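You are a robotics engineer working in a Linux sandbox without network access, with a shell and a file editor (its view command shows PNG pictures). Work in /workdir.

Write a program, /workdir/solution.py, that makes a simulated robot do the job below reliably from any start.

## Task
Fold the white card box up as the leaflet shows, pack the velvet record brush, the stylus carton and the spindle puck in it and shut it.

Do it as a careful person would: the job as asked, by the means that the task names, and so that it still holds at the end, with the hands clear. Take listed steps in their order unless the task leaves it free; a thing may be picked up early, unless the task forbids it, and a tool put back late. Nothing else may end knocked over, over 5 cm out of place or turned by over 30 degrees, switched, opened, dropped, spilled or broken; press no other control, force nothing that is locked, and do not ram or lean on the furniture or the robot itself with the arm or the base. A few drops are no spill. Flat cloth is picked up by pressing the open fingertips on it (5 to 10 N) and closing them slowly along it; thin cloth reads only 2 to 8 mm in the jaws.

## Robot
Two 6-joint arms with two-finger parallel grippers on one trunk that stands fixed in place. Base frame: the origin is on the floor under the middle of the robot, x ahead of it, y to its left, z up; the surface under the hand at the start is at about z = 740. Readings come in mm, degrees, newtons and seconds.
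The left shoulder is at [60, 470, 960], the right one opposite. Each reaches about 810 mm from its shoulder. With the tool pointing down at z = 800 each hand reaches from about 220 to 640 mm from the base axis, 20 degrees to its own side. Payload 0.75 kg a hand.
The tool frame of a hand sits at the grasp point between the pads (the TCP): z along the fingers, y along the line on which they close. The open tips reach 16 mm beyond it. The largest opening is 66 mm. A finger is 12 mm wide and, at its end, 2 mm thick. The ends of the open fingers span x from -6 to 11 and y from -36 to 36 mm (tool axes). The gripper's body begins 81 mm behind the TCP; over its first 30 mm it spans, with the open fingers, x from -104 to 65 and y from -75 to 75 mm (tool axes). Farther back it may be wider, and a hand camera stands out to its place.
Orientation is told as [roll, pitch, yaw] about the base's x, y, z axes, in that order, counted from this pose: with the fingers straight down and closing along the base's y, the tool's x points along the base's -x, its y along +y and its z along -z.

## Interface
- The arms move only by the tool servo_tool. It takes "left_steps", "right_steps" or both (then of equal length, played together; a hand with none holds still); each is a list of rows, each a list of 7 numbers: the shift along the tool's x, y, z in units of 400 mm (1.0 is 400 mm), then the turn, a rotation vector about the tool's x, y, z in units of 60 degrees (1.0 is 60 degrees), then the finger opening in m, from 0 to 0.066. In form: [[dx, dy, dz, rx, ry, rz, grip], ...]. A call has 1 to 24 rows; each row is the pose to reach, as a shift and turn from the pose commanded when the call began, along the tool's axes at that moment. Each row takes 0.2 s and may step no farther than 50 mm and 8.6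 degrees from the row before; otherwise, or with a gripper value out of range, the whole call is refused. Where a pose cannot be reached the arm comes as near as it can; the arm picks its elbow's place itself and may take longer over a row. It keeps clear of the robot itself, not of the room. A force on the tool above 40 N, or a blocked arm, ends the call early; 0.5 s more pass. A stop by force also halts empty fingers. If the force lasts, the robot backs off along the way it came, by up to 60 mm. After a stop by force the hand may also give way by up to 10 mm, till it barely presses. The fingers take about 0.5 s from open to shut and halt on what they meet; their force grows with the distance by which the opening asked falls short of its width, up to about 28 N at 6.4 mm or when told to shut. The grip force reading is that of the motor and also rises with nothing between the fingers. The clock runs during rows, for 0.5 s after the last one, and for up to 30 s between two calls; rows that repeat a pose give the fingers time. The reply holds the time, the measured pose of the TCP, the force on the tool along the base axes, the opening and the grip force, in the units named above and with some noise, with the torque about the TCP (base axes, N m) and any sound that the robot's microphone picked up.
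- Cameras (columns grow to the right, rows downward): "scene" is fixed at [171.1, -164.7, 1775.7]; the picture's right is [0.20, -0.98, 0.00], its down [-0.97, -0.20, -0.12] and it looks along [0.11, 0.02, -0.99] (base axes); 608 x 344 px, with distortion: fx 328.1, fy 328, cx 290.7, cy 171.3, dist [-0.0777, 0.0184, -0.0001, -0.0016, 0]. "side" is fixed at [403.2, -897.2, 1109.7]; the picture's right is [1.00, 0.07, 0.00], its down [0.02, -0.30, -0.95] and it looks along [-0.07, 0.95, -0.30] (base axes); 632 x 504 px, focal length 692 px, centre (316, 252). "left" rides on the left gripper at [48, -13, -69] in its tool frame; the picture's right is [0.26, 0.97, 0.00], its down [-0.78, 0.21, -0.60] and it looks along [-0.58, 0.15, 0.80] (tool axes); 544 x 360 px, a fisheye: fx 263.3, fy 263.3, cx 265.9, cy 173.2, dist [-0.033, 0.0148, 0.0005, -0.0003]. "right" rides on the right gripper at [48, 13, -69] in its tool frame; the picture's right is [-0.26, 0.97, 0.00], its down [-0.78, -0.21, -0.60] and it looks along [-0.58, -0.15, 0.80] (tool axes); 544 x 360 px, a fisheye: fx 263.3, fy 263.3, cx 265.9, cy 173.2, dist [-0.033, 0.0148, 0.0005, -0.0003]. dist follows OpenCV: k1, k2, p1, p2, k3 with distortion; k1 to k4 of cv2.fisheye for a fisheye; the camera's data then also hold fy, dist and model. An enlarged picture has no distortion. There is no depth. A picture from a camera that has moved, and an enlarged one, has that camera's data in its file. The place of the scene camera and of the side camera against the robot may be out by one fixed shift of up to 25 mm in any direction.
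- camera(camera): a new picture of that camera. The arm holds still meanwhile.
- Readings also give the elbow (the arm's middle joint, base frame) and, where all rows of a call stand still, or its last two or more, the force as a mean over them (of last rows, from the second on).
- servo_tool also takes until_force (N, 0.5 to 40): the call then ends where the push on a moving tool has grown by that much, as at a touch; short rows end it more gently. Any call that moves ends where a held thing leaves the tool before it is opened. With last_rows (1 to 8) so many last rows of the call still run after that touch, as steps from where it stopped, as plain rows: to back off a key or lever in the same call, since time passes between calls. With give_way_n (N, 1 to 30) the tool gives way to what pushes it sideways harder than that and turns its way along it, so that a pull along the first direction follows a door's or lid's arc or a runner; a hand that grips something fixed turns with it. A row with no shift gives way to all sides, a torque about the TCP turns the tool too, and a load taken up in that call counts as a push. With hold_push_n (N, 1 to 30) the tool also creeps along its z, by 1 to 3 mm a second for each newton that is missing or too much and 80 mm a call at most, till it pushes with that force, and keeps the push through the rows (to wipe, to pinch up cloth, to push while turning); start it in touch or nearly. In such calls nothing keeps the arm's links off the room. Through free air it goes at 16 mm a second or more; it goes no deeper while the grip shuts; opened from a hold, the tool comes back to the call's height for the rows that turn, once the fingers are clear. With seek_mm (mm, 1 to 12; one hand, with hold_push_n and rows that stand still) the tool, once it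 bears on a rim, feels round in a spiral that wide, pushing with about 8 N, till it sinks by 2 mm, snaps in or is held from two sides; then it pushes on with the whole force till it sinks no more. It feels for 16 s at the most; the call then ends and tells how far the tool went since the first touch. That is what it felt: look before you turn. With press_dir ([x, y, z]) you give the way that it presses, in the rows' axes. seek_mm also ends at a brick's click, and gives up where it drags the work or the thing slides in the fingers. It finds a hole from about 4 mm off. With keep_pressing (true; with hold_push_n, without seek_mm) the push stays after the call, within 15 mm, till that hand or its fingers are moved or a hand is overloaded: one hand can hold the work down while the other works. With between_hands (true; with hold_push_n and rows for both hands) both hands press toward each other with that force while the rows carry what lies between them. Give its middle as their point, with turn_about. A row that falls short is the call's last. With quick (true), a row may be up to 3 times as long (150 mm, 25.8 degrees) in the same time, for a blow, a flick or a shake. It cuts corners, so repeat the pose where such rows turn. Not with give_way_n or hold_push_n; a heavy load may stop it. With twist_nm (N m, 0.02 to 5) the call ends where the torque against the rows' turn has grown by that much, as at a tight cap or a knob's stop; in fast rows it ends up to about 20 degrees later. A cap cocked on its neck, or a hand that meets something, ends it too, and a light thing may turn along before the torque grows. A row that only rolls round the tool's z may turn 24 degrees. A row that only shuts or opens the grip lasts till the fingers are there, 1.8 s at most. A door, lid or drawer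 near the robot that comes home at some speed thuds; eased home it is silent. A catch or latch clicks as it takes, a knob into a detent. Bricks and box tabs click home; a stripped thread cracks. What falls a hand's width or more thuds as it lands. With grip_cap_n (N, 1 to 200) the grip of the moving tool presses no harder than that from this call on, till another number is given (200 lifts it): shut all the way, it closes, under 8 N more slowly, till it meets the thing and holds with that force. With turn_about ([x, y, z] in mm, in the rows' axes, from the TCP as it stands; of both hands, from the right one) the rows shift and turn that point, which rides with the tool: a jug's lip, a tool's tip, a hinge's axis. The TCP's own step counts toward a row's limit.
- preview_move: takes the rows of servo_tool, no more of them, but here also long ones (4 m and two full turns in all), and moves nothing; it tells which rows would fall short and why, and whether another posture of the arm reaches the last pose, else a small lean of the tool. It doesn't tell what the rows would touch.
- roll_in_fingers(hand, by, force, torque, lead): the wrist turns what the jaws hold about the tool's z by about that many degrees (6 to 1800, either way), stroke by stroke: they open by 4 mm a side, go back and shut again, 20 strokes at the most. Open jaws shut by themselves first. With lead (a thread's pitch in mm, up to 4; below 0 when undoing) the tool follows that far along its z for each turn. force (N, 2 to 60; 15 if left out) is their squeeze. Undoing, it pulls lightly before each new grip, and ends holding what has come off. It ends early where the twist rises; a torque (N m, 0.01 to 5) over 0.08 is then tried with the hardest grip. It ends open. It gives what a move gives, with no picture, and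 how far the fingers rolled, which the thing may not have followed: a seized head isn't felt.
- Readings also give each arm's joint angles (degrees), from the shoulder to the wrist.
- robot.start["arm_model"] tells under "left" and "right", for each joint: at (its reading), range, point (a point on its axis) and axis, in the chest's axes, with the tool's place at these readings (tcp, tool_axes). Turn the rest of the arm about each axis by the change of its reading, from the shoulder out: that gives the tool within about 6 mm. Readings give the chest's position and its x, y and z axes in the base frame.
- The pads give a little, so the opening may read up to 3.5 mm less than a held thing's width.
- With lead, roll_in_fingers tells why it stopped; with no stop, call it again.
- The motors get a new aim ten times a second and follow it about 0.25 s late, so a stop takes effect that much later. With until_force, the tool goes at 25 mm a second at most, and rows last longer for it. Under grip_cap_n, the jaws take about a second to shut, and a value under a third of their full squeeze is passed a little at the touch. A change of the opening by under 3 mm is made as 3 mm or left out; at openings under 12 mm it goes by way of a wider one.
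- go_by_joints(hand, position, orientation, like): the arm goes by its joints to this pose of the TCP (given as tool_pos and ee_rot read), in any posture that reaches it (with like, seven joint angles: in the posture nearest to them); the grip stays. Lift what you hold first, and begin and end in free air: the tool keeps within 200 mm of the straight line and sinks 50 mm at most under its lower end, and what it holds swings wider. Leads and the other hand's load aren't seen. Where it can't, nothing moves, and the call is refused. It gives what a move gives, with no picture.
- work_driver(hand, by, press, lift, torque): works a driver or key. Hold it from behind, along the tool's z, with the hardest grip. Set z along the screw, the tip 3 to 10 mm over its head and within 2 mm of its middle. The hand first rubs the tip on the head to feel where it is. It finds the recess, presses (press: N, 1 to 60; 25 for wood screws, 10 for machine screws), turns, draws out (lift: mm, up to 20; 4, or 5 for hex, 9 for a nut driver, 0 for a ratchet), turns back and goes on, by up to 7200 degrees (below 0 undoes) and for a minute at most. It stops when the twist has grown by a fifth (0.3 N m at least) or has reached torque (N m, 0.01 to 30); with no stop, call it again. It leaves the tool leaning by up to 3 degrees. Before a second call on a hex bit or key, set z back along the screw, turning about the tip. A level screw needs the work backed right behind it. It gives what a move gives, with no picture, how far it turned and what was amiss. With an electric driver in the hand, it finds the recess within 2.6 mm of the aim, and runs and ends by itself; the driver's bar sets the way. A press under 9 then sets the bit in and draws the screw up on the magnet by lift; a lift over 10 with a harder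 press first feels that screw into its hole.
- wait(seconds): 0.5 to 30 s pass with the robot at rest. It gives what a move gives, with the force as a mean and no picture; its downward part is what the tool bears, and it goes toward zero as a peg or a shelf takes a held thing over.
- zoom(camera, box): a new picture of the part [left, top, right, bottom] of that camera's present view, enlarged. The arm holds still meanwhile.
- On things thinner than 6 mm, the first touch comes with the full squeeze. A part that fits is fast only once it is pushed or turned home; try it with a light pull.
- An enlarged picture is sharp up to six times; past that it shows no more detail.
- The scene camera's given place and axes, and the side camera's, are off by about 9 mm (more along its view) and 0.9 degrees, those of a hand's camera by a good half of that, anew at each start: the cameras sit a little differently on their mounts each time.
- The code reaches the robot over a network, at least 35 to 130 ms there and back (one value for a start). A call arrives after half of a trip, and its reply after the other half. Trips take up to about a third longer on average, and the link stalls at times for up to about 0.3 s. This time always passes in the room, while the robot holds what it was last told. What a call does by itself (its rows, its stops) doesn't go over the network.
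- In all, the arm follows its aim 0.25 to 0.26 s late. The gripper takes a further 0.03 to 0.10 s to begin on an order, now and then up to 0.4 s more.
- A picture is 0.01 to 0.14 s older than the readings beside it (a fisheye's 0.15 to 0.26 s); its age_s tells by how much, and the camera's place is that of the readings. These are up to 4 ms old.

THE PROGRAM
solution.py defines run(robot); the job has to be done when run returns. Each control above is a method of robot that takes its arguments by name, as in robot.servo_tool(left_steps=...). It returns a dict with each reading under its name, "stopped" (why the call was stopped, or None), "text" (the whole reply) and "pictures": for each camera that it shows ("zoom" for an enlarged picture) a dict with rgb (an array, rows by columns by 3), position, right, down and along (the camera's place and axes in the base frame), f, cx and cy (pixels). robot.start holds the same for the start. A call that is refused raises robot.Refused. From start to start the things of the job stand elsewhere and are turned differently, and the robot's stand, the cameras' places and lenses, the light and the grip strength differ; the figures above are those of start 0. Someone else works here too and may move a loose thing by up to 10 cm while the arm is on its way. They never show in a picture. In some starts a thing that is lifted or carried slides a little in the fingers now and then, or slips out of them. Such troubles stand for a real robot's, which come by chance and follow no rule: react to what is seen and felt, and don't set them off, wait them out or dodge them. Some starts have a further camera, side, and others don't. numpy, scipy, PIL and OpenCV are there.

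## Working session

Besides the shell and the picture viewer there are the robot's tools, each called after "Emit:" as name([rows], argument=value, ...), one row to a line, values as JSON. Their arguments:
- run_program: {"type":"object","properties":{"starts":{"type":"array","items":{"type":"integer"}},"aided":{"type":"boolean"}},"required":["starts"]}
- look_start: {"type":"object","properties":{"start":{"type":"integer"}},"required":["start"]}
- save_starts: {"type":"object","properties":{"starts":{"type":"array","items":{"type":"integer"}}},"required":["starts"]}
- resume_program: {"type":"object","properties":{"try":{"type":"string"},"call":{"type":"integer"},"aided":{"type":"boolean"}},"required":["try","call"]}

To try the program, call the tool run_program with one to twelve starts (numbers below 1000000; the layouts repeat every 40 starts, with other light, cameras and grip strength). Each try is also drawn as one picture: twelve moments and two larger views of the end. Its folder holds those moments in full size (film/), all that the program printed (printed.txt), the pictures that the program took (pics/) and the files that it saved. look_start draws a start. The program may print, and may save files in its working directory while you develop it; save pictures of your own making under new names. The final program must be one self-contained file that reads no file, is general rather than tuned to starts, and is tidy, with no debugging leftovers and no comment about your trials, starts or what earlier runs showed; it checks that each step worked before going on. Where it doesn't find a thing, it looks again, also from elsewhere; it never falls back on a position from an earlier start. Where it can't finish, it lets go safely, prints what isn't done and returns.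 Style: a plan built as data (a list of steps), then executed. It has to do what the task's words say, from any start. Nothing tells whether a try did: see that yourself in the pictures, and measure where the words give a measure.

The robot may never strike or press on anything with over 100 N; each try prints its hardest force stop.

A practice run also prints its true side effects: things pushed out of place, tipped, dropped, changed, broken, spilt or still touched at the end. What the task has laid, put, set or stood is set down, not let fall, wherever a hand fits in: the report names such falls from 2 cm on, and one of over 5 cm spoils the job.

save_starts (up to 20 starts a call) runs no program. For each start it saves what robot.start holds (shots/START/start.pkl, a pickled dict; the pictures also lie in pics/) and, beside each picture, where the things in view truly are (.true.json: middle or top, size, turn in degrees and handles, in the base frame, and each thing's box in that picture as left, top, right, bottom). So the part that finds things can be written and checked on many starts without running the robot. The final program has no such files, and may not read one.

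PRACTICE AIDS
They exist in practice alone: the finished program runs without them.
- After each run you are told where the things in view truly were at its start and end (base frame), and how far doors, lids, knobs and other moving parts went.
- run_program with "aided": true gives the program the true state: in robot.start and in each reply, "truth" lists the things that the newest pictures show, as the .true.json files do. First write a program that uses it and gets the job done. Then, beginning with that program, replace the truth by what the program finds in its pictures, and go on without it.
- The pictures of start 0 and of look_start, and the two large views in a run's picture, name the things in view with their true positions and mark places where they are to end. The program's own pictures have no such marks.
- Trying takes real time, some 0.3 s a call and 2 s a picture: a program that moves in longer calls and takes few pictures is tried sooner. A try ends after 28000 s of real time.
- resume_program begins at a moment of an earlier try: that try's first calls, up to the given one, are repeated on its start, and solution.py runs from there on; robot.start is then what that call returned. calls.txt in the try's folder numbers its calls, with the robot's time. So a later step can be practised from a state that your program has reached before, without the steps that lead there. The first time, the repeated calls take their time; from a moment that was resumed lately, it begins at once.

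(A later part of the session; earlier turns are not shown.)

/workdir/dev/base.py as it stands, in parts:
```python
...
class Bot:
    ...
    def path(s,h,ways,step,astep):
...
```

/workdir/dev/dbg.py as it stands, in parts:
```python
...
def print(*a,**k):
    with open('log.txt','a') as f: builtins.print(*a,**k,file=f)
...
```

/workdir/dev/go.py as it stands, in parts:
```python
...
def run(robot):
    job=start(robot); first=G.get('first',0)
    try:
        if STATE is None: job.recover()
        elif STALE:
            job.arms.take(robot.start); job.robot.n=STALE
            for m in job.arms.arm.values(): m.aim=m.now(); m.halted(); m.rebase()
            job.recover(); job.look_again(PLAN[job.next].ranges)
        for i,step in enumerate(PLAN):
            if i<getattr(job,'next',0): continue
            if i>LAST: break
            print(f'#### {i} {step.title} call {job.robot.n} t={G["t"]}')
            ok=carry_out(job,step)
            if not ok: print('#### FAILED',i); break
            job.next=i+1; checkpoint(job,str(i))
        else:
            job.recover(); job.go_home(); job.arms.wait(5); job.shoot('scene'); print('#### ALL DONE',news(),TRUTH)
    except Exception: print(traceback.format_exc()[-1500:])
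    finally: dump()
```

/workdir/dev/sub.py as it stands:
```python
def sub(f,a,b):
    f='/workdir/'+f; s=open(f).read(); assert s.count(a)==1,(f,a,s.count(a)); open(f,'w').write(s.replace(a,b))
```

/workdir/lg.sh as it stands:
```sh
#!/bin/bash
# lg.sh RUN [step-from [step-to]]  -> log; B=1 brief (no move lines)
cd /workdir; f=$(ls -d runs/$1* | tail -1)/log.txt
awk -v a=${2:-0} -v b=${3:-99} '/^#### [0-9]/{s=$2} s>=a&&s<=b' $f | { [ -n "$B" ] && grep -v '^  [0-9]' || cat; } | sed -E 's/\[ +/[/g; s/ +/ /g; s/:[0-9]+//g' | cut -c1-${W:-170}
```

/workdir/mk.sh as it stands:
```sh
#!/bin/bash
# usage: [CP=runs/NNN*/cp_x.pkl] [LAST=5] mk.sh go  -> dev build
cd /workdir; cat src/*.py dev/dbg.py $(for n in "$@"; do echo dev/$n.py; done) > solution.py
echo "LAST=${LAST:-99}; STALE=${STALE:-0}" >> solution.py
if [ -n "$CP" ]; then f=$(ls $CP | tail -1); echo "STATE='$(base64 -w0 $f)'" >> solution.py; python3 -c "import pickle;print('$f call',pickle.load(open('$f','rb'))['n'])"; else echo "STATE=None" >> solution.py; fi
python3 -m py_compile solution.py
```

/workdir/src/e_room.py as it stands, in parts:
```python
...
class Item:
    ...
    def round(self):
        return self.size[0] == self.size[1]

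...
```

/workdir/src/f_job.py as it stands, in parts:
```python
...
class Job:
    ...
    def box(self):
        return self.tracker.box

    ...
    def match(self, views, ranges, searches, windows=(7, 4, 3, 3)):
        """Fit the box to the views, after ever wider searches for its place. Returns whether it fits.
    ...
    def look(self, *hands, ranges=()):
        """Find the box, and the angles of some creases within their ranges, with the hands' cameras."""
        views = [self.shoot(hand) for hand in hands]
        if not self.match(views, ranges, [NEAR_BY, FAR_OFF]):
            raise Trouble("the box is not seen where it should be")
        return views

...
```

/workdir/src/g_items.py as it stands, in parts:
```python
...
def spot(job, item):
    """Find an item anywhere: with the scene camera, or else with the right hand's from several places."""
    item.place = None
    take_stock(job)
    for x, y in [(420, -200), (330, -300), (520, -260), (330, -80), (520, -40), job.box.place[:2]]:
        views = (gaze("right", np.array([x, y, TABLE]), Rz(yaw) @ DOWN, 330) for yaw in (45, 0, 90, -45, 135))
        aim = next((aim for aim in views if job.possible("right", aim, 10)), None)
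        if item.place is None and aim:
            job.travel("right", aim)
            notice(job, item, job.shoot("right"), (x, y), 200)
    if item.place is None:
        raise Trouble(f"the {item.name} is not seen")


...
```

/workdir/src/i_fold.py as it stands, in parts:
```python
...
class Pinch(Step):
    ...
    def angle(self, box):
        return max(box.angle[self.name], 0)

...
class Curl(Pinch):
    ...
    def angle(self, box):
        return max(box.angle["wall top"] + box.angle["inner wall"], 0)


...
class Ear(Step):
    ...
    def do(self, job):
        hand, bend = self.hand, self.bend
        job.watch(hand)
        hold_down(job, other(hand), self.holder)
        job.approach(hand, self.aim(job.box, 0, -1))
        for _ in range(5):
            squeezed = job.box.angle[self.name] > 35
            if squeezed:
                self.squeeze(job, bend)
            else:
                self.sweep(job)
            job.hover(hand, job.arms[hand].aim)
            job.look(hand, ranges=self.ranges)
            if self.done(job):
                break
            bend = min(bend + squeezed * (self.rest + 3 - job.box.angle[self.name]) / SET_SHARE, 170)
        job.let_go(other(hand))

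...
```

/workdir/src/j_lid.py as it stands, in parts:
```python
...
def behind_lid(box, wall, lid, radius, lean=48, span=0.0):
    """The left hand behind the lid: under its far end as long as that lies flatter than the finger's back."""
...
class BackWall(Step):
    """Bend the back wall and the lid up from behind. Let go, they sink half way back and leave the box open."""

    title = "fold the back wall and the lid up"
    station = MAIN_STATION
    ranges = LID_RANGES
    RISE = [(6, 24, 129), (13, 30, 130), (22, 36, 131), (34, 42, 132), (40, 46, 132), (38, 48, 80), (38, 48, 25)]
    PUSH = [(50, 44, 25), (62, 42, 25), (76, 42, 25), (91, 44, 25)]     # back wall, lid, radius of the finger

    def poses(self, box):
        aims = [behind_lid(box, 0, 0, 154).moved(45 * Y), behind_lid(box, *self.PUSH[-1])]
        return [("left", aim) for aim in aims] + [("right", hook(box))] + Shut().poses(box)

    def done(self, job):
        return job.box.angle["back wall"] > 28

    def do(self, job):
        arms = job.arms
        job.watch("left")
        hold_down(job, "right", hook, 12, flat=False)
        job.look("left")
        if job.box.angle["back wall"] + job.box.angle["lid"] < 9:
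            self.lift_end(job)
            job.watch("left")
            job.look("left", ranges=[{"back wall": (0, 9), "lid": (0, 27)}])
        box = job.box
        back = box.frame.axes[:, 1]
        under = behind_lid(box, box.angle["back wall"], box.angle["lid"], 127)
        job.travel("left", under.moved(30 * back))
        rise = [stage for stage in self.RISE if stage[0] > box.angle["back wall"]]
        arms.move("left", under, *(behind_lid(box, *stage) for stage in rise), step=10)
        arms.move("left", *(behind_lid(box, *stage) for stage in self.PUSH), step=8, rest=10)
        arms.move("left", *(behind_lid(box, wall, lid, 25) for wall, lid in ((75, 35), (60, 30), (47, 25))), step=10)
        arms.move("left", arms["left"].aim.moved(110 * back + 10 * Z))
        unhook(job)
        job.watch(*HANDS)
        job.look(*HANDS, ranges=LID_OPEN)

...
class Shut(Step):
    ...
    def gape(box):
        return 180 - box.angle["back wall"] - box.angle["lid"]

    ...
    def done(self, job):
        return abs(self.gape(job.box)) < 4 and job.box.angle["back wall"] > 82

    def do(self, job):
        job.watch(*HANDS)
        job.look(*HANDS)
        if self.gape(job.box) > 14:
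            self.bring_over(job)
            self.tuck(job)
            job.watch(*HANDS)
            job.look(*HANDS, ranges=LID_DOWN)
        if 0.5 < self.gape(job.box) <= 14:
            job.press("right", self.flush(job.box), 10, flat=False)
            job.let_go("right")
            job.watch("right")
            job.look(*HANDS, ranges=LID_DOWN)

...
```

```bash
cd /workdir && for s in 1 6; do echo == $s; ./lg.sh 062_start$s 8 15 | grep -n -o -E '^#### [0-9]+|[RL]BE=[-0-9.]+(\([-+0-9]+)?|BW=[-0-9.]+' | awk -F: '{printf "%s ",$2} END{print ""}'; done; W=190 ./lg.sh 062_start6 15 15 | grep -v 'travel<watch'
```

```text
== 1
#### 8 RBE=93.1 RBE=46.0 RBE=46(-0 RBE=124.3 RBE=167.3 RBE=92.8 RBE=93(+0 #### 9 LBE=94.1 LBE=46.4 LBE=47(-0 LBE=125.4 LBE=168.7 LBE=94.3 LBE=94(+1 #### 10 #### 11 #### 12 #### 13 #### 14 #### 15 BW=-1.9 BW=-0.7 BW=1 BW=20.4 BW=56.7 RBE=168.1 LBE=97.4 BW=31.1 RBE=98.1 BW=22.8 RBE=93(+5 LBE=95(+3 BW=23 RBE=93(+5 LBE=95(+3 BW=22 LBE=95(+3 LBE=95(+3 BW=31.9 LBE=139.6 BW=79.9 LBE=97.4 BW=37.6 LBE=95(+3 BW=38 
== 6
#### 8 RBE=93.7 RBE=46.2 RBE=46(-0 RBE=122.9 RBE=125.0 RBE=169.5 RBE=94.0 RBE=94(+0 #### 9 LBE=94.4 LBE=46.5 LBE=47(-1 LBE=122.8 LBE=125.2 LBE=166.7 LBE=92.7 LBE=92(+0 #### 10 #### 11 #### 12 RBE=92(+2 RBE=92(+2 RBE=92(+2 #### 13 #### 14 #### 15 BW=2 BW=23.5 BW=80.9 RBE=99.2 BW=43.7 RBE=92.6 BW=34.6 BW=34 
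#### 15 fold the back wall and the lid up call 484 t=1119.0
 487 travel<hover r [-1.4 -81.1 118.6] e [-1.4 -0.4 -1.4] F [-1 -1 3] o65.5/0.0 
* 489 look<approach r+l ok 374/416 at [414.9 -23.9 0.5] d[-4.1 9.1 1.5]
 490 travel<press r [1.1 -75.1 62.1] e [1.1 0.9 -0.2] F [2 0 3] o13.7/0.2 
 491 press<hold_down r [-0.3 -74.8 55.7] e [-0.3 1.2 -0.6] F [2 2 11] o15.2/4.6 
* 492 look<do l ok 238/270 at [415.9 -22.4 0.6] d[-4.1 9.6 1.6]
 494 travel<lift_end l [-1.2 335.3 4.1] e [-1.2 0.4 0.1] F [-6 0 5] o0.0/22.1 
 495 lift_end<do l [-0.3 293.1 3.7] e [-0.3 1.2 -0.3] F [-7 2 5] o0.0/22.5 FL=59.7
 496 lift_end<do l [1.3 229.2 131. ] e [1.3 1.9 0.3] F [-2 1 -5] o0.0/23.0 box=(420,-35,742,-1,0) LID=35.2 FL=53.5
 497 lift_end<do l [-0.1 306. 53.6] e [-0.1 -0.1 1. ] F [6 -2 -6] o0.0/22.4 LID=11.9 WT=81.2 IW=98.0
* 500 look<do l ok 205/241 at [416.3 -25.6 0.3] d[-3.7 9.4 1.3] BW=2(-2~1.7) LID=9(+3~2.2)
 502 travel<do l [-1.2 307.6 7.1] e [-1.2 1. -0.6] F [-7 0 5] o0.0/21.5 
 504 do l [1.1 130. 57.2] e [1.1 2.2 -1.7] F [-7 8 5] o0.0/21.6 BW=23.5 LID=64.4 WT=83.6 IW=95.6
 505 do l [3.2 64.4 78. ] e [3.2 -0.9 4.8] F [-6 7 6] o0.0/21.7 BW=80.9 RBE=99.2 LID=57.1 RW=88.1
 506 do l [-1.6 127.5 60.7] e [-1.6 -0.6 -2.9] F [7 -5 -4] o0.0/21.4 BW=43.7 RBE=92.6 LID=36.1 LW=87.8
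 507 do l [0. 237.9 74.7] e [0. -0.2 1.2] F [7 -3 -6] o0.0/21.4 LID=32.5
!! stopped stopped in row 6 (right hand): the held thing left the tool; the commanded pose is now the measured one
 509 let_go<unhook r [-0.6 -128.4 76.8] e [0.9 -0.3 1.1] F [9 5 -7] o13.4/0.0 box=(420,-43,741,-1,0) BW=34.6 LID=31.4
* 513 look<do l+r ok 328/346 at [416.8 -35.1 0.2] d[-3.2 7.9 1.2] WT=80(+4~0.2) IW=99(-4~0.2) BW=34(+1~0.6) LID=32(-1~0.8)
```

```bash
mkdir -p /workdir/dev && cd /workdir && cat > dev/lidsim.py <<'EOF'
import numpy as np, itertools
from scipy.optimize import brentq
c=lambda a:np.cos(np.radians(a)); s=lambda a:np.sin(np.radians(a))
def P(b,l,r): return np.array([53*c(b)+r*c(b+l),53*s(b)+r*s(b+l)])
def ik(p,r):
    d=np.hypot(*p); cl=np.clip((d*d-53**2-r*r)/(2*53*r),-1,.9999); l=np.degrees(np.arccos(cl))
    return np.degrees(np.arctan2(p[1],p[0])-np.arctan2(r*s(l),53+r*c(l))),l
def el(a,st): return a-max(st,.63*(a-15.6))
def forces(p,r,sb,sl,k,W=.22):
    b,l=ik(p,r); Ml=k*el(l,sl)+W*90*c(b+l); Mb=1.06*k*el(b,sb)+W*(90*c(b+l)+58*c(b))+max(b-90.5,0)*60
    N=Ml/r; T=(Mb-N*(r+53*c(l)))/(53*s(l)); return b,l,N,T
def sim(stages,mu,err,k=2.6,sb=0,sl=13,verbose=False):
    r=stages[0][2]; out=[]; worst=-99; mb=ml=0
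    for A,B in zip(stages,stages[1:]):
        for t in np.linspace(0,1,25)[1:]:
            p=P(*A)*(1-t)+P(*B)*t+err
            for _ in range(600):
                b,l,N,T=forces(p,r,sb,sl,k)
                if N<=0: r+= -.25 if l<1 else -.25*np.sign(-T) if False else (.25 if T>0 else -.25); 
                if N>0 and abs(T)<=mu*N: break
                if N>0: r+=.25*np.sign(T)
                r=min(max(r,8),154)
            sb=max(sb,.63*(b-15.6)); sl=max(sl,.63*(l-15.6)); mb=max(mb,b); ml=max(ml,l)
            if b<78: worst=max(worst,l)
        out.append((round(b),round(l),round(r)))
    if verbose: print(mu,err,out)
    return mb,ml,worst
RISE=[(6,24,129),(13,30,130),(22,36,131),(34,42,132),(40,46,132)]
def test(name,rest,verbose=False):
    R=np.array([sim(RISE+rest,mu,np.array(e,float),k,verbose=verbose and k==2.6 and e==(0,0)) for mu in(.7,.9,1.15) for k in (2.0,2.6,3.4) for e in [(0,0),(4,0),(-3,0),(0,4),(0,-4),(3,-3)]])
    print(name,'maxb',R[:,0].min().round(),np.median(R[:,0]).round(),'maxl',R[:,1].min().round(),np.median(R[:,1]).round(),R[:,1].max().round(),'l at b<78',R[:,2].max().round())
if __name__=='__main__':
    test('old',[(38,48,80),(38,48,25),(50,44,25),(62,42,25),(76,42,25),(91,44,25)],1)
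    test('A',[(40,44,90),(40,44,55),(50,40,58),(62,40,62),(76,42,66),(91,44,72)],1)
    test('B',[(42,40,90),(42,40,60),(52,38,63),(64,38,67),(78,40,71),(92,43,76)],1)
    test('C',[(42,40,90),(42,40,45),(52,38,50),(64,38,55),(78,40,60),(92,43,66)],1)
    test('D',[(42,40,100),(42,40,70),(52,38,73),(64,38,77),(78,40,81),(92,46,86)],1)
EOF
python3 dev/lidsim.py
```

```text
0.7 [0. 0.] [(16, 26, 129), (27, 29, 128), (41, 33, 128), (46, 38, 128), (43, 40, 76), (46, 27, 21), (57, 25, 22), (67, 27, 22), (80, 31, 23), (92, 42, 24)]
0.9 [0. 0.] [(16, 25, 128), (27, 29, 128), (40, 34, 128), (46, 39, 128), (41, 43, 78), (43, 33, 22), (56, 27, 22), (67, 29, 22), (80, 32, 23), (92, 42, 24)]
1.15 [0. 0.] [(16, 25, 128), (27, 29, 128), (40, 34, 128), (46, 39, 128), (38, 47, 80), (7, 93, 52), (18, 92, 52), (30, 91, 52), (44, 91, 52), (59, 92, 52)]
old maxb 53.0 91.0 maxl 1.0 46.0 100.0 l at b<78 100.0
0.7 [0. 0.] [(16, 26, 129), (27, 29, 128), (41, 33, 128), (46, 38, 128), (43, 40, 88), (44, 37, 53), (54, 33, 56), (65, 36, 60), (78, 39, 65), (89, 46, 73)]
0.9 [0. 0.] [(16, 25, 128), (27, 29, 128), (40, 34, 128), (46, 39, 128), (41, 43, 90), (41, 42, 54), (54, 34, 56), (64, 36, 61), (77, 40, 65), (90, 45, 72)]
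1.15 [0. 0.] [(16, 25, 128), (27, 29, 128), (40, 34, 128), (46, 39, 128), (38, 46, 91), (36, 51, 58), (50, 40, 58), (62, 40, 62), (75, 43, 66), (89, 47, 74)]
A maxb 84.0 90.0 maxl 1.0 46.0 63.0 l at b<78 63.0
0.7 [0. 0.] [(16, 26, 129), (27, 29, 128), (41, 33, 128), (46, 38, 128), (42, 39, 90), (43, 38, 59), (54, 34, 62), (64, 37, 67), (78, 41, 71), (89, 48, 78)]
0.9 [0. 0.] [(16, 25, 128), (27, 29, 128), (40, 34, 128), (46, 39, 128), (40, 42, 91), (41, 41, 60), (54, 34, 62), (64, 37, 67), (77, 41, 72), (90, 45, 77)]
1.15 [0. 0.] [(16, 25, 128), (27, 29, 128), (40, 34, 128), (46, 39, 128), (38, 45, 92), (37, 48, 63), (52, 38, 63), (64, 39, 67), (77, 42, 72), (90, 46, 77)]
B maxb 85.0 90.0 maxl 1.0 47.0 57.0 l at b<78 57.0
0.7 [0. 0.] [(16, 26, 129), (27, 29, 128), (41, 33, 128), (46, 38, 128), (42, 39, 90), (44, 36, 44), (55, 32, 48), (65, 36, 54), (78, 39, 60), (90, 45, 67)]
0.9 [0. 0.] [(16, 25, 128), (27, 29, 128), (40, 34, 128), (46, 39, 128), (40, 42, 91), (42, 41, 45), (55, 33, 48), (65, 36, 54), (78, 39, 60), (90, 45, 67)]
1.15 [0. 0.] [(16, 25, 128), (27, 29, 128), (40, 34, 128), (46, 39, 128), (38, 45, 92), (31, 59, 53), (47, 46, 53), (60, 44, 57), (73, 48, 63), (86, 51, 70)]
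C maxb 82.0 90.0 maxl 1.0 47.0 73.0 l at b<78 73.0
0.7 [0. 0.] [(16, 26, 129), (27, 29, 128), (41, 33, 128), (46, 38, 128), (42, 39, 100), (43, 39, 70), (54, 35, 72), (64, 38, 77), (77, 42, 82), (88, 52, 89)]
0.9 [0. 0.] [(16, 25, 128), (27, 29, 128), (40, 34, 128), (46, 39, 128), (40, 42, 101), (41, 42, 71), (53, 36, 72), (64, 39, 77), (77, 42, 82), (90, 49, 88)]
1.15 [0. 0.] [(16, 25, 128), (27, 29, 128), (40, 34, 128), (46, 39, 128), (38, 45, 102), (38, 46, 72), (53, 37, 72), (63, 39, 78), (76, 42, 82), (91, 48, 87)]
D maxb 85.0 90.0 maxl 1.0 50.0 55.0 l at b<78 53.0
```

```bash
cd /workdir && python3 - <<'EOF'
import sys; sys.path.insert(0,'dev')
from lidsim import *
test('E',[(42,40,100),(42,40,70),(52,38,73),(64,38,77),(78,40,81),(96,42,86)],1)
test('F',[(44,38,100),(44,38,68),(54,36,70),(66,36,73),(80,38,76),(97,40,80)],1)
test('G',[(44,38,100),(44,38,68),(54,36,70),(66,36,72),(80,38,74),(97,40,75)],0)
test('H',[(44,38,100),(44,38,72),(54,36,73),(66,36,74),(80,38,76),(97,40,78)],0)
EOF
```

```text
0.7 [0. 0.] [(16, 26, 129), (27, 29, 128), (41, 33, 128), (46, 38, 128), (42, 39, 100), (43, 39, 70), (54, 35, 72), (64, 38, 77), (77, 42, 82), (88, 53, 91)]
0.9 [0. 0.] [(16, 25, 128), (27, 29, 128), (40, 34, 128), (46, 39, 128), (40, 42, 101), (41, 42, 71), (53, 36, 72), (64, 39, 77), (77, 42, 82), (90, 50, 90)]
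1.15 [0. 0.] [(16, 25, 128), (27, 29, 128), (40, 34, 128), (46, 39, 128), (38, 45, 102), (38, 46, 72), (53, 37, 72), (63, 39, 78), (76, 42, 82), (90, 50, 90)]
E maxb 85.0 90.0 maxl 1.0 51.0 56.0 l at b<78 53.0
0.7 [0. 0.] [(16, 26, 129), (27, 29, 128), (41, 33, 128), (46, 38, 128), (43, 40, 101), (44, 39, 68), (55, 34, 70), (65, 38, 74), (78, 41, 77), (89, 51, 85)]
0.9 [0. 0.] [(16, 25, 128), (27, 29, 128), (40, 34, 128), (46, 39, 128), (41, 43, 102), (41, 43, 70), (54, 35, 70), (65, 38, 74), (77, 42, 78), (90, 50, 84)]
1.15 [0. 0.] [(16, 25, 128), (27, 29, 128), (40, 34, 128), (46, 39, 128), (39, 45, 103), (38, 47, 72), (51, 41, 72), (64, 39, 74), (77, 42, 78), (90, 50, 84)]
F maxb 86.0 91.0 maxl 1.0 50.0 55.0 l at b<78 55.0
G maxb 87.0 91.0 maxl 1.0 50.0 55.0 l at b<78 55.0
H maxb 86.0 91.0 maxl 1.0 50.0 54.0 l at b<78 54.0
```

```bash
cd /workdir && python3 - <<'EOF'
import sys; sys.path.insert(0,'dev')
from sub import sub
sub('src/j_lid.py','(40, 46, 132), (38, 48, 80), (38, 48, 25)]','(40, 46, 132), (44, 38, 100), (44, 38, 70)]')
sub('src/j_lid.py','PUSH = [(50, 44, 25), (62, 42, 25), (76, 42, 25), (91, 44, 25)] ','PUSH = [(54, 36, 71), (66, 36, 73), (80, 38, 75), (96, 40, 77)] ')
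sub('src/j_lid.py','behind_lid(box, wall, lid, 25) for wall, lid in ((75, 35), (60, 30), (47, 25))','behind_lid(box, wall, lid, 79) for wall, lid in ((75, 40), (60, 33), (45, 26))')
EOF
grep -n "RISE\|PUSH\|79)" src/j_lid.py; CP='runs/062_start1/cp_14.pkl' ./mk.sh go
```

```text
39:    RISE = [(6, 24, 129), (13, 30, 130), (22, 36, 131), (34, 42, 132), (40, 46, 132), (44, 38, 100), (44, 38, 70)]
40:    PUSH = [(54, 36, 71), (66, 36, 73), (80, 38, 75), (96, 40, 77)]     # back wall, lid, radius of the finger
43:        aims = [behind_lid(box, 0, 0, 154).moved(45 * Y), behind_lid(box, *self.PUSH[-1])]
62:        rise = [stage for stage in self.RISE if stage[0] > box.angle["back wall"]]
64:        arms.move("left", *(behind_lid(box, *stage) for stage in self.PUSH), step=8, rest=10)
65:        arms.move("left", *(behind_lid(box, wall, lid, 79) for wall, lid in ((75, 40), (60, 33), (45, 26))), step=10)
runs/062_start1/cp_14.pkl call 519
```

```bash
cd /workdir && cat > dev/sm.py <<'EOF'
# compact per-step summary: python3 dev/sm.py RUNPREFIX [from [to]]
import sys,re,glob
KEY={4:['RS'],5:['LS'],6:['RFE'],7:['LFE'],8:['RBE'],9:['LBE'],10:['IW','WT'],11:['FW'],12:['RW'],13:['LW'],14:['FL'],15:['BW','LID'],19:['BW','LID']}
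a=int(sys.argv[2]) if len(sys.argv)>2 else 0; b=int(sys.argv[3]) if len(sys.argv)>3 else 99
for d in sorted(glob.glob('runs/'+sys.argv[1]+'*')):
    print('=====',d); step=-1; out={}; T={}
    for l in open(d+'/log.txt'):
        m=re.match(r'#### (\d+) .*call (\d+)',l)
        if m: step=int(m[1]); out[step]=[f'{step}@{m[2]}']; peak={}; continue
        o=out.setdefault(step,[])
        if l.startswith('  '):
            for k,v in re.findall(r'(\w+)=(-?[\d.]+)(?= |$)',l): T[k]=float(v); peak[k]=max(peak.get(k,-99),float(v))
            m=re.search(r'box=\((.*?)\)',l)
            if m:
                T['box']=m[1]
                if abs(int(m[1].split(',')[-1]))>3: o.append('TILT'+m[1].split(',')[-1])
        elif l.startswith('*'):
            m=re.search(r'(ok|FAIL) (\d+)/(\d+)',l)
            if m[1]=='FAIL': o.append(f'<{l.split()[1]} FAIL {m[2]}/{m[3]}>')
            elif int(m[2])<.76*int(m[3]): o.append(f'<{l.split()[1]} weak {m[2]}/{m[3]}>')
            ks=[k for k in KEY.get(step,[]) if k in peak]
            if ks: o.append('/'.join(f'{peak[k]:.0f}' for k in ks)+'>'+'/'.join(f'{T[k]:.0f}' for k in ks))
            for k,v,e in re.findall(r'(\w+)=(-?\d+)\(([-+]\d+)',l):
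                if k in KEY.get(step,[]) and abs(int(e))>3 and k not in('WT','IW'): o.append(f'[{k}est{v}]')
            peak={}
        elif l.startswith('> slide'): o.append('slide')
        elif l.startswith('> grip'): o.append('g:'+re.sub(r' +',',',re.search(r'(brush|carton|puck) \S+ \S+ \S+',l)[0]))
        elif l.startswith('+'):
            if 'not seen' in l: o.append('unseen:'+l.split()[4]+l.split()[3])
        elif l.startswith('!!'): o.append('slip' if 'left the tool' in l else 'click' if 'click' in l else '!!'+l[3:90].strip())
        elif l.startswith('#### ALL'):
            t=eval(l[l.index('{'):]); o.append('DONE '+' '.join(f'{k}={t[k]:.0f}' for k in ('BW','LID','FL','RW','LW','RS','LS'))+' '+str(t['box']))
        else: o.append('{'+re.sub(r'^While trying to [^:]*: ','',l.strip())[:110]+'}')
    print(' | '.join(' '.join(o) for s,o in out.items() if a<=s<=b and len(o)>1))
EOF
python3 dev/sm.py 062_start1; python3 dev/sm.py 062_start6
```

```text
===== runs/062_start1
3@48 g:puck,0,0,0 slip {stopped in row 8 (right hand): the held thing left the tool; the commanded pose is now the measured one} g:puck,0,0,0 g:brush,0,0,0 g:carton,90,0,-24 | 4@105 slide slide 10>10 60>27 83>39 138>77 144>88 | 5@185 slide <200 weak 147/202> 37>14 65>30 slip slip 74>46 138>77 146>88 | 6@258 slide 94>46 161>89 | 7@297 93>46 159>88 | 8@320 93>46 167>93 | 9@343 94>46 169>94 | 10@366 28/6>8/0 | 11@379 click 90>90 | 12@407 16>16 78>37 156>88 | 13@439 slide 45>18 83>39 158>90 | 14@488 44>18 80>38 109>53 | 15@519 -2>-2 -1/38>-1/13 slip 57/88>23/44 80/57>38/48 | 16@570 g:brush,0,0,0 | 17@589 g:carton,0,0,0 | 18@607 g:puck,0,0,0 | 19@623 slip 82/58>82/56 85/70>85/70 88/91>88/91 92>92 DONE BW=88 LID=92 FL=86 RW=88 LW=88 RS=90 LS=89 (414, -35, 741, -6, 0)
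===== runs/062_start6
3@50 g:brush,0,0,0 g:carton,0,0,8 g:puck,180,0,-16 | 4@89 slide 36>13 65>30 88>42 141>78 155>94 | 5@162 slide 37>12 66>29 91>43 142>80 152>91 | 6@235 slide 95>47 161>89 | 7@273 97>48 161>88 [LFEest4] 99>88 | 8@301 94>46 170>94 | 9@324 94>46 167>93 | 10@347 24/11>6/0 | 11@360 click 90>90 | 12@386 44>17 82>39 159>90 | 13@419 44>17 81>38 158>90 | 14@452 45>17 81>39 109>53 | 15@484 35>12 slip 81/64>35/31 | 16@513 g:brush,0,0,0 | 17@533 g:carton,0,0,8 | 18@550 g:puck,0,0,0 | 19@567 89/62>89/62 90/69>90/69 90/93>87/93 [LIDest87] [LIDest87] DONE BW=88 LID=93 FL=86 RW=88 LW=88 RS=90 LS=90 (421, -42, 741, -1, 0)
```

```bash
cd /workdir && B=1 W=220 ./lg.sh 062_start6 7 7; B=1 W=220 ./lg.sh 062_start6 19 19 | tail -4
```

```text
#### 7 turn the left front ear in call 273 t=652.4
* 278 look<approach l+r ok 423/479 at [408.3 -17.7 1.5] d[-4.7 7.3 1.5]
* 283 look<approach r ok 106/111 at [408.7 -17.7 1.6] d[-4.3 8.3 1.6]
* 288 look<do r ok 104/112 at [408.7 -17.7 1.6] d[-4.3 8.3 0.6] LFE=48(-0~0.7)
* 295 look<do r ok 78/94 at [407.4 -16.3 2.2] d[-5.6 8.7 1.2] LFE=4(+84~1.0)
* 300 look<do r ok 110/119 at [408.8 -17.1 1.7] d[-4.2 7.9 0.7] LFE=88(+1~0.8)
* 587 look<tuck r ok 108/126 at [417.1 -35.9 -0. ] d[-3.9 8.1 1. ] WT=80(+4~0.2) IW=99(-4~0.2) LID=70(-1~1.4)
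* 605 look<do l+r ok 358/423 at [416.9 -33.5 -0.2] d[-4.1 8.5 0.8] RBE=93(-3~3.3) LBE=93(-3~3.5) WT=80(+4~0.2) IW=99(-4~0.2) BW=91(-3~1.5) LID=87(+6~1.3) FL=55(+32~2.3)
* 614 look<do l+r ok 353/419 at [416.8 -33.7 -0.2] d[-4.2 8.3 0.8] RBE=93(-3~3.6) LBE=93(-3~3.8) WT=80(+4~0.2) IW=99(-4~0.2) BW=91(-3~1.5) LID=87(+6~1.2) LW=90(-2~3.1) FL=55(+31~2.8)
#### ALL DONE {'box': (421, -42, 741, -1, 0), 'brush': (420, -19, 753, -1, 0), 'carton': (389, -73, 752, -91, 0), 'puck': (451, -75, 751, 63, 0), 'BW': 87.6, 'RS': 90.1, 'RBE': 89.5, 'LS': 90.1, 'FW': 89.5, 'LBE': 89.5, 
```

```bash
cd /workdir && cat dev/off.py | head -40; python3 dev/rp.py 062_start6 295,300,614
```

```text
# offline helpers
import glob,pickle,json,time,sys
for f in sorted(glob.glob('src/*.py')): exec(open(f).read())
np.set_printoptions(precision=2,suppress=True,linewidth=200)
def overlay(T,view,box=None,scale=2,win=3):
    box=box or T.box; r=Rims(view,box); o=cv2.resize(np.clip(view.rgb,0,255).astype(np.uint8)[:,:,::-1],None,fx=scale,fy=scale)
    off,found=view.nearest_edges(r.pixels,r.normals,win)
    for p,d,f in zip(r.pixels,off,found): cv2.circle(o,tuple(map(int,(p+.5)*scale)),1,(0,200,0) if f and abs(d)<1.3 else (0,0,255),-1)
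    return o
def grid(I,cols,out='pics/a.png'):
    H=max(i.shape[0] for i in I); W=max(i.shape[1] for i in I); I=[cv2.copyMakeBorder(i,0,H-i.shape[0],0,W-i.shape[1],0) for i in I]
    while len(I)%cols: I.append(I[0]*0)
    cv2.imwrite(out,np.vstack([np.hstack(I[k:k+cols]) for k in range(0,len(I),cols)]))
def qof(r,h): return Arm(h,r).q
def loadpic(f):
    d=json.load(open(f+'.json')); d=d.get('camera',d) if isinstance(d.get('camera'),dict) else d
    d['rgb']=cv2.imread(f+'.png')[:,:,::-1].copy(); return d
def q_from_cam(h,pic):
    s=1 if h=='left' else -1
    M=Rotation.from_matrix(np.array([[s*.256,-.7756,-.577],[.9667,s*.2054,s*.153],[0,-.5968,.8024]])).as_matrix()
    R=np.array([pic[k] for k in('right','down','along')]).T@M.T; R=Rotation.from_matrix(R).as_matrix()
    return inverse(h,np.array(pic['position'])-R@[47.8,-s*12.8,-69.2],R)
295 True 78/94 0.4s [407.43 -16.34   2.21] LFE=4(+84,7/10)
300 True 110/119 0.4s [408.84 -17.09   1.75]
614 True 433/442 2.5s [416.91 -33.39  -0.19] RBE=93(-3,0/0) LBE=93(-3,0/0) WT=80(+4,28/28) IW=99(-4,0/0) BW=94(-7,41/48) LID=84(+9,152/152) LW=90(-2,46/46) FL=55(+31,46/46)
```

View /workdir/pics/a.png

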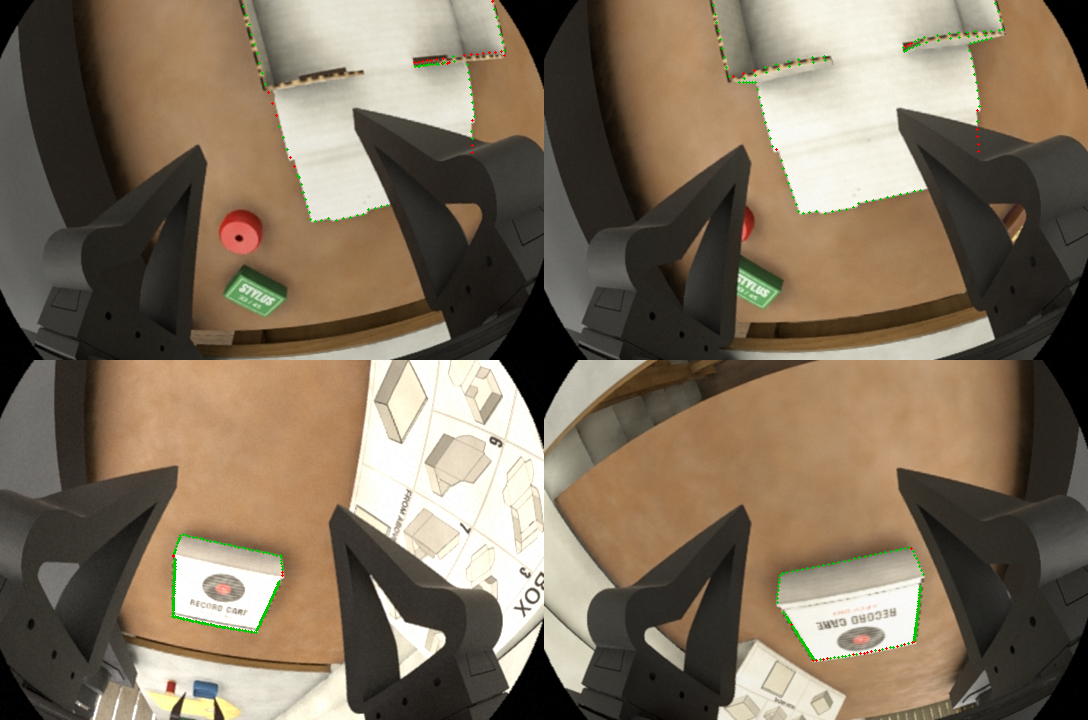

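```bash
cd /workdir && python3 - <<'EOF'
import sys; sys.path.insert(0,'dev')
from sub import sub
sub('src/i_fold.py','''            squeezed = job.box.angle[self.name] > 35
            if squeezed:''','''            start = job.box.angle[self.name]
            squeezed = start > 35
            if squeezed:''')
sub('src/i_fold.py','job.look(hand, ranges=self.ranges)','job.look(hand, ranges=[{self.name: (start - 8, 104)}])')
sub('src/j_lid.py','return abs(self.gape(job.box)) < 4 and','return self.gape(job.box) < 5 and')
sub('src/j_lid.py','if 0.5 < self.gape(job.box) <= 14:','if 2.5 < self.gape(job.box) <= 14:')
EOF
./mk.sh go
```

```text
(no output)
```

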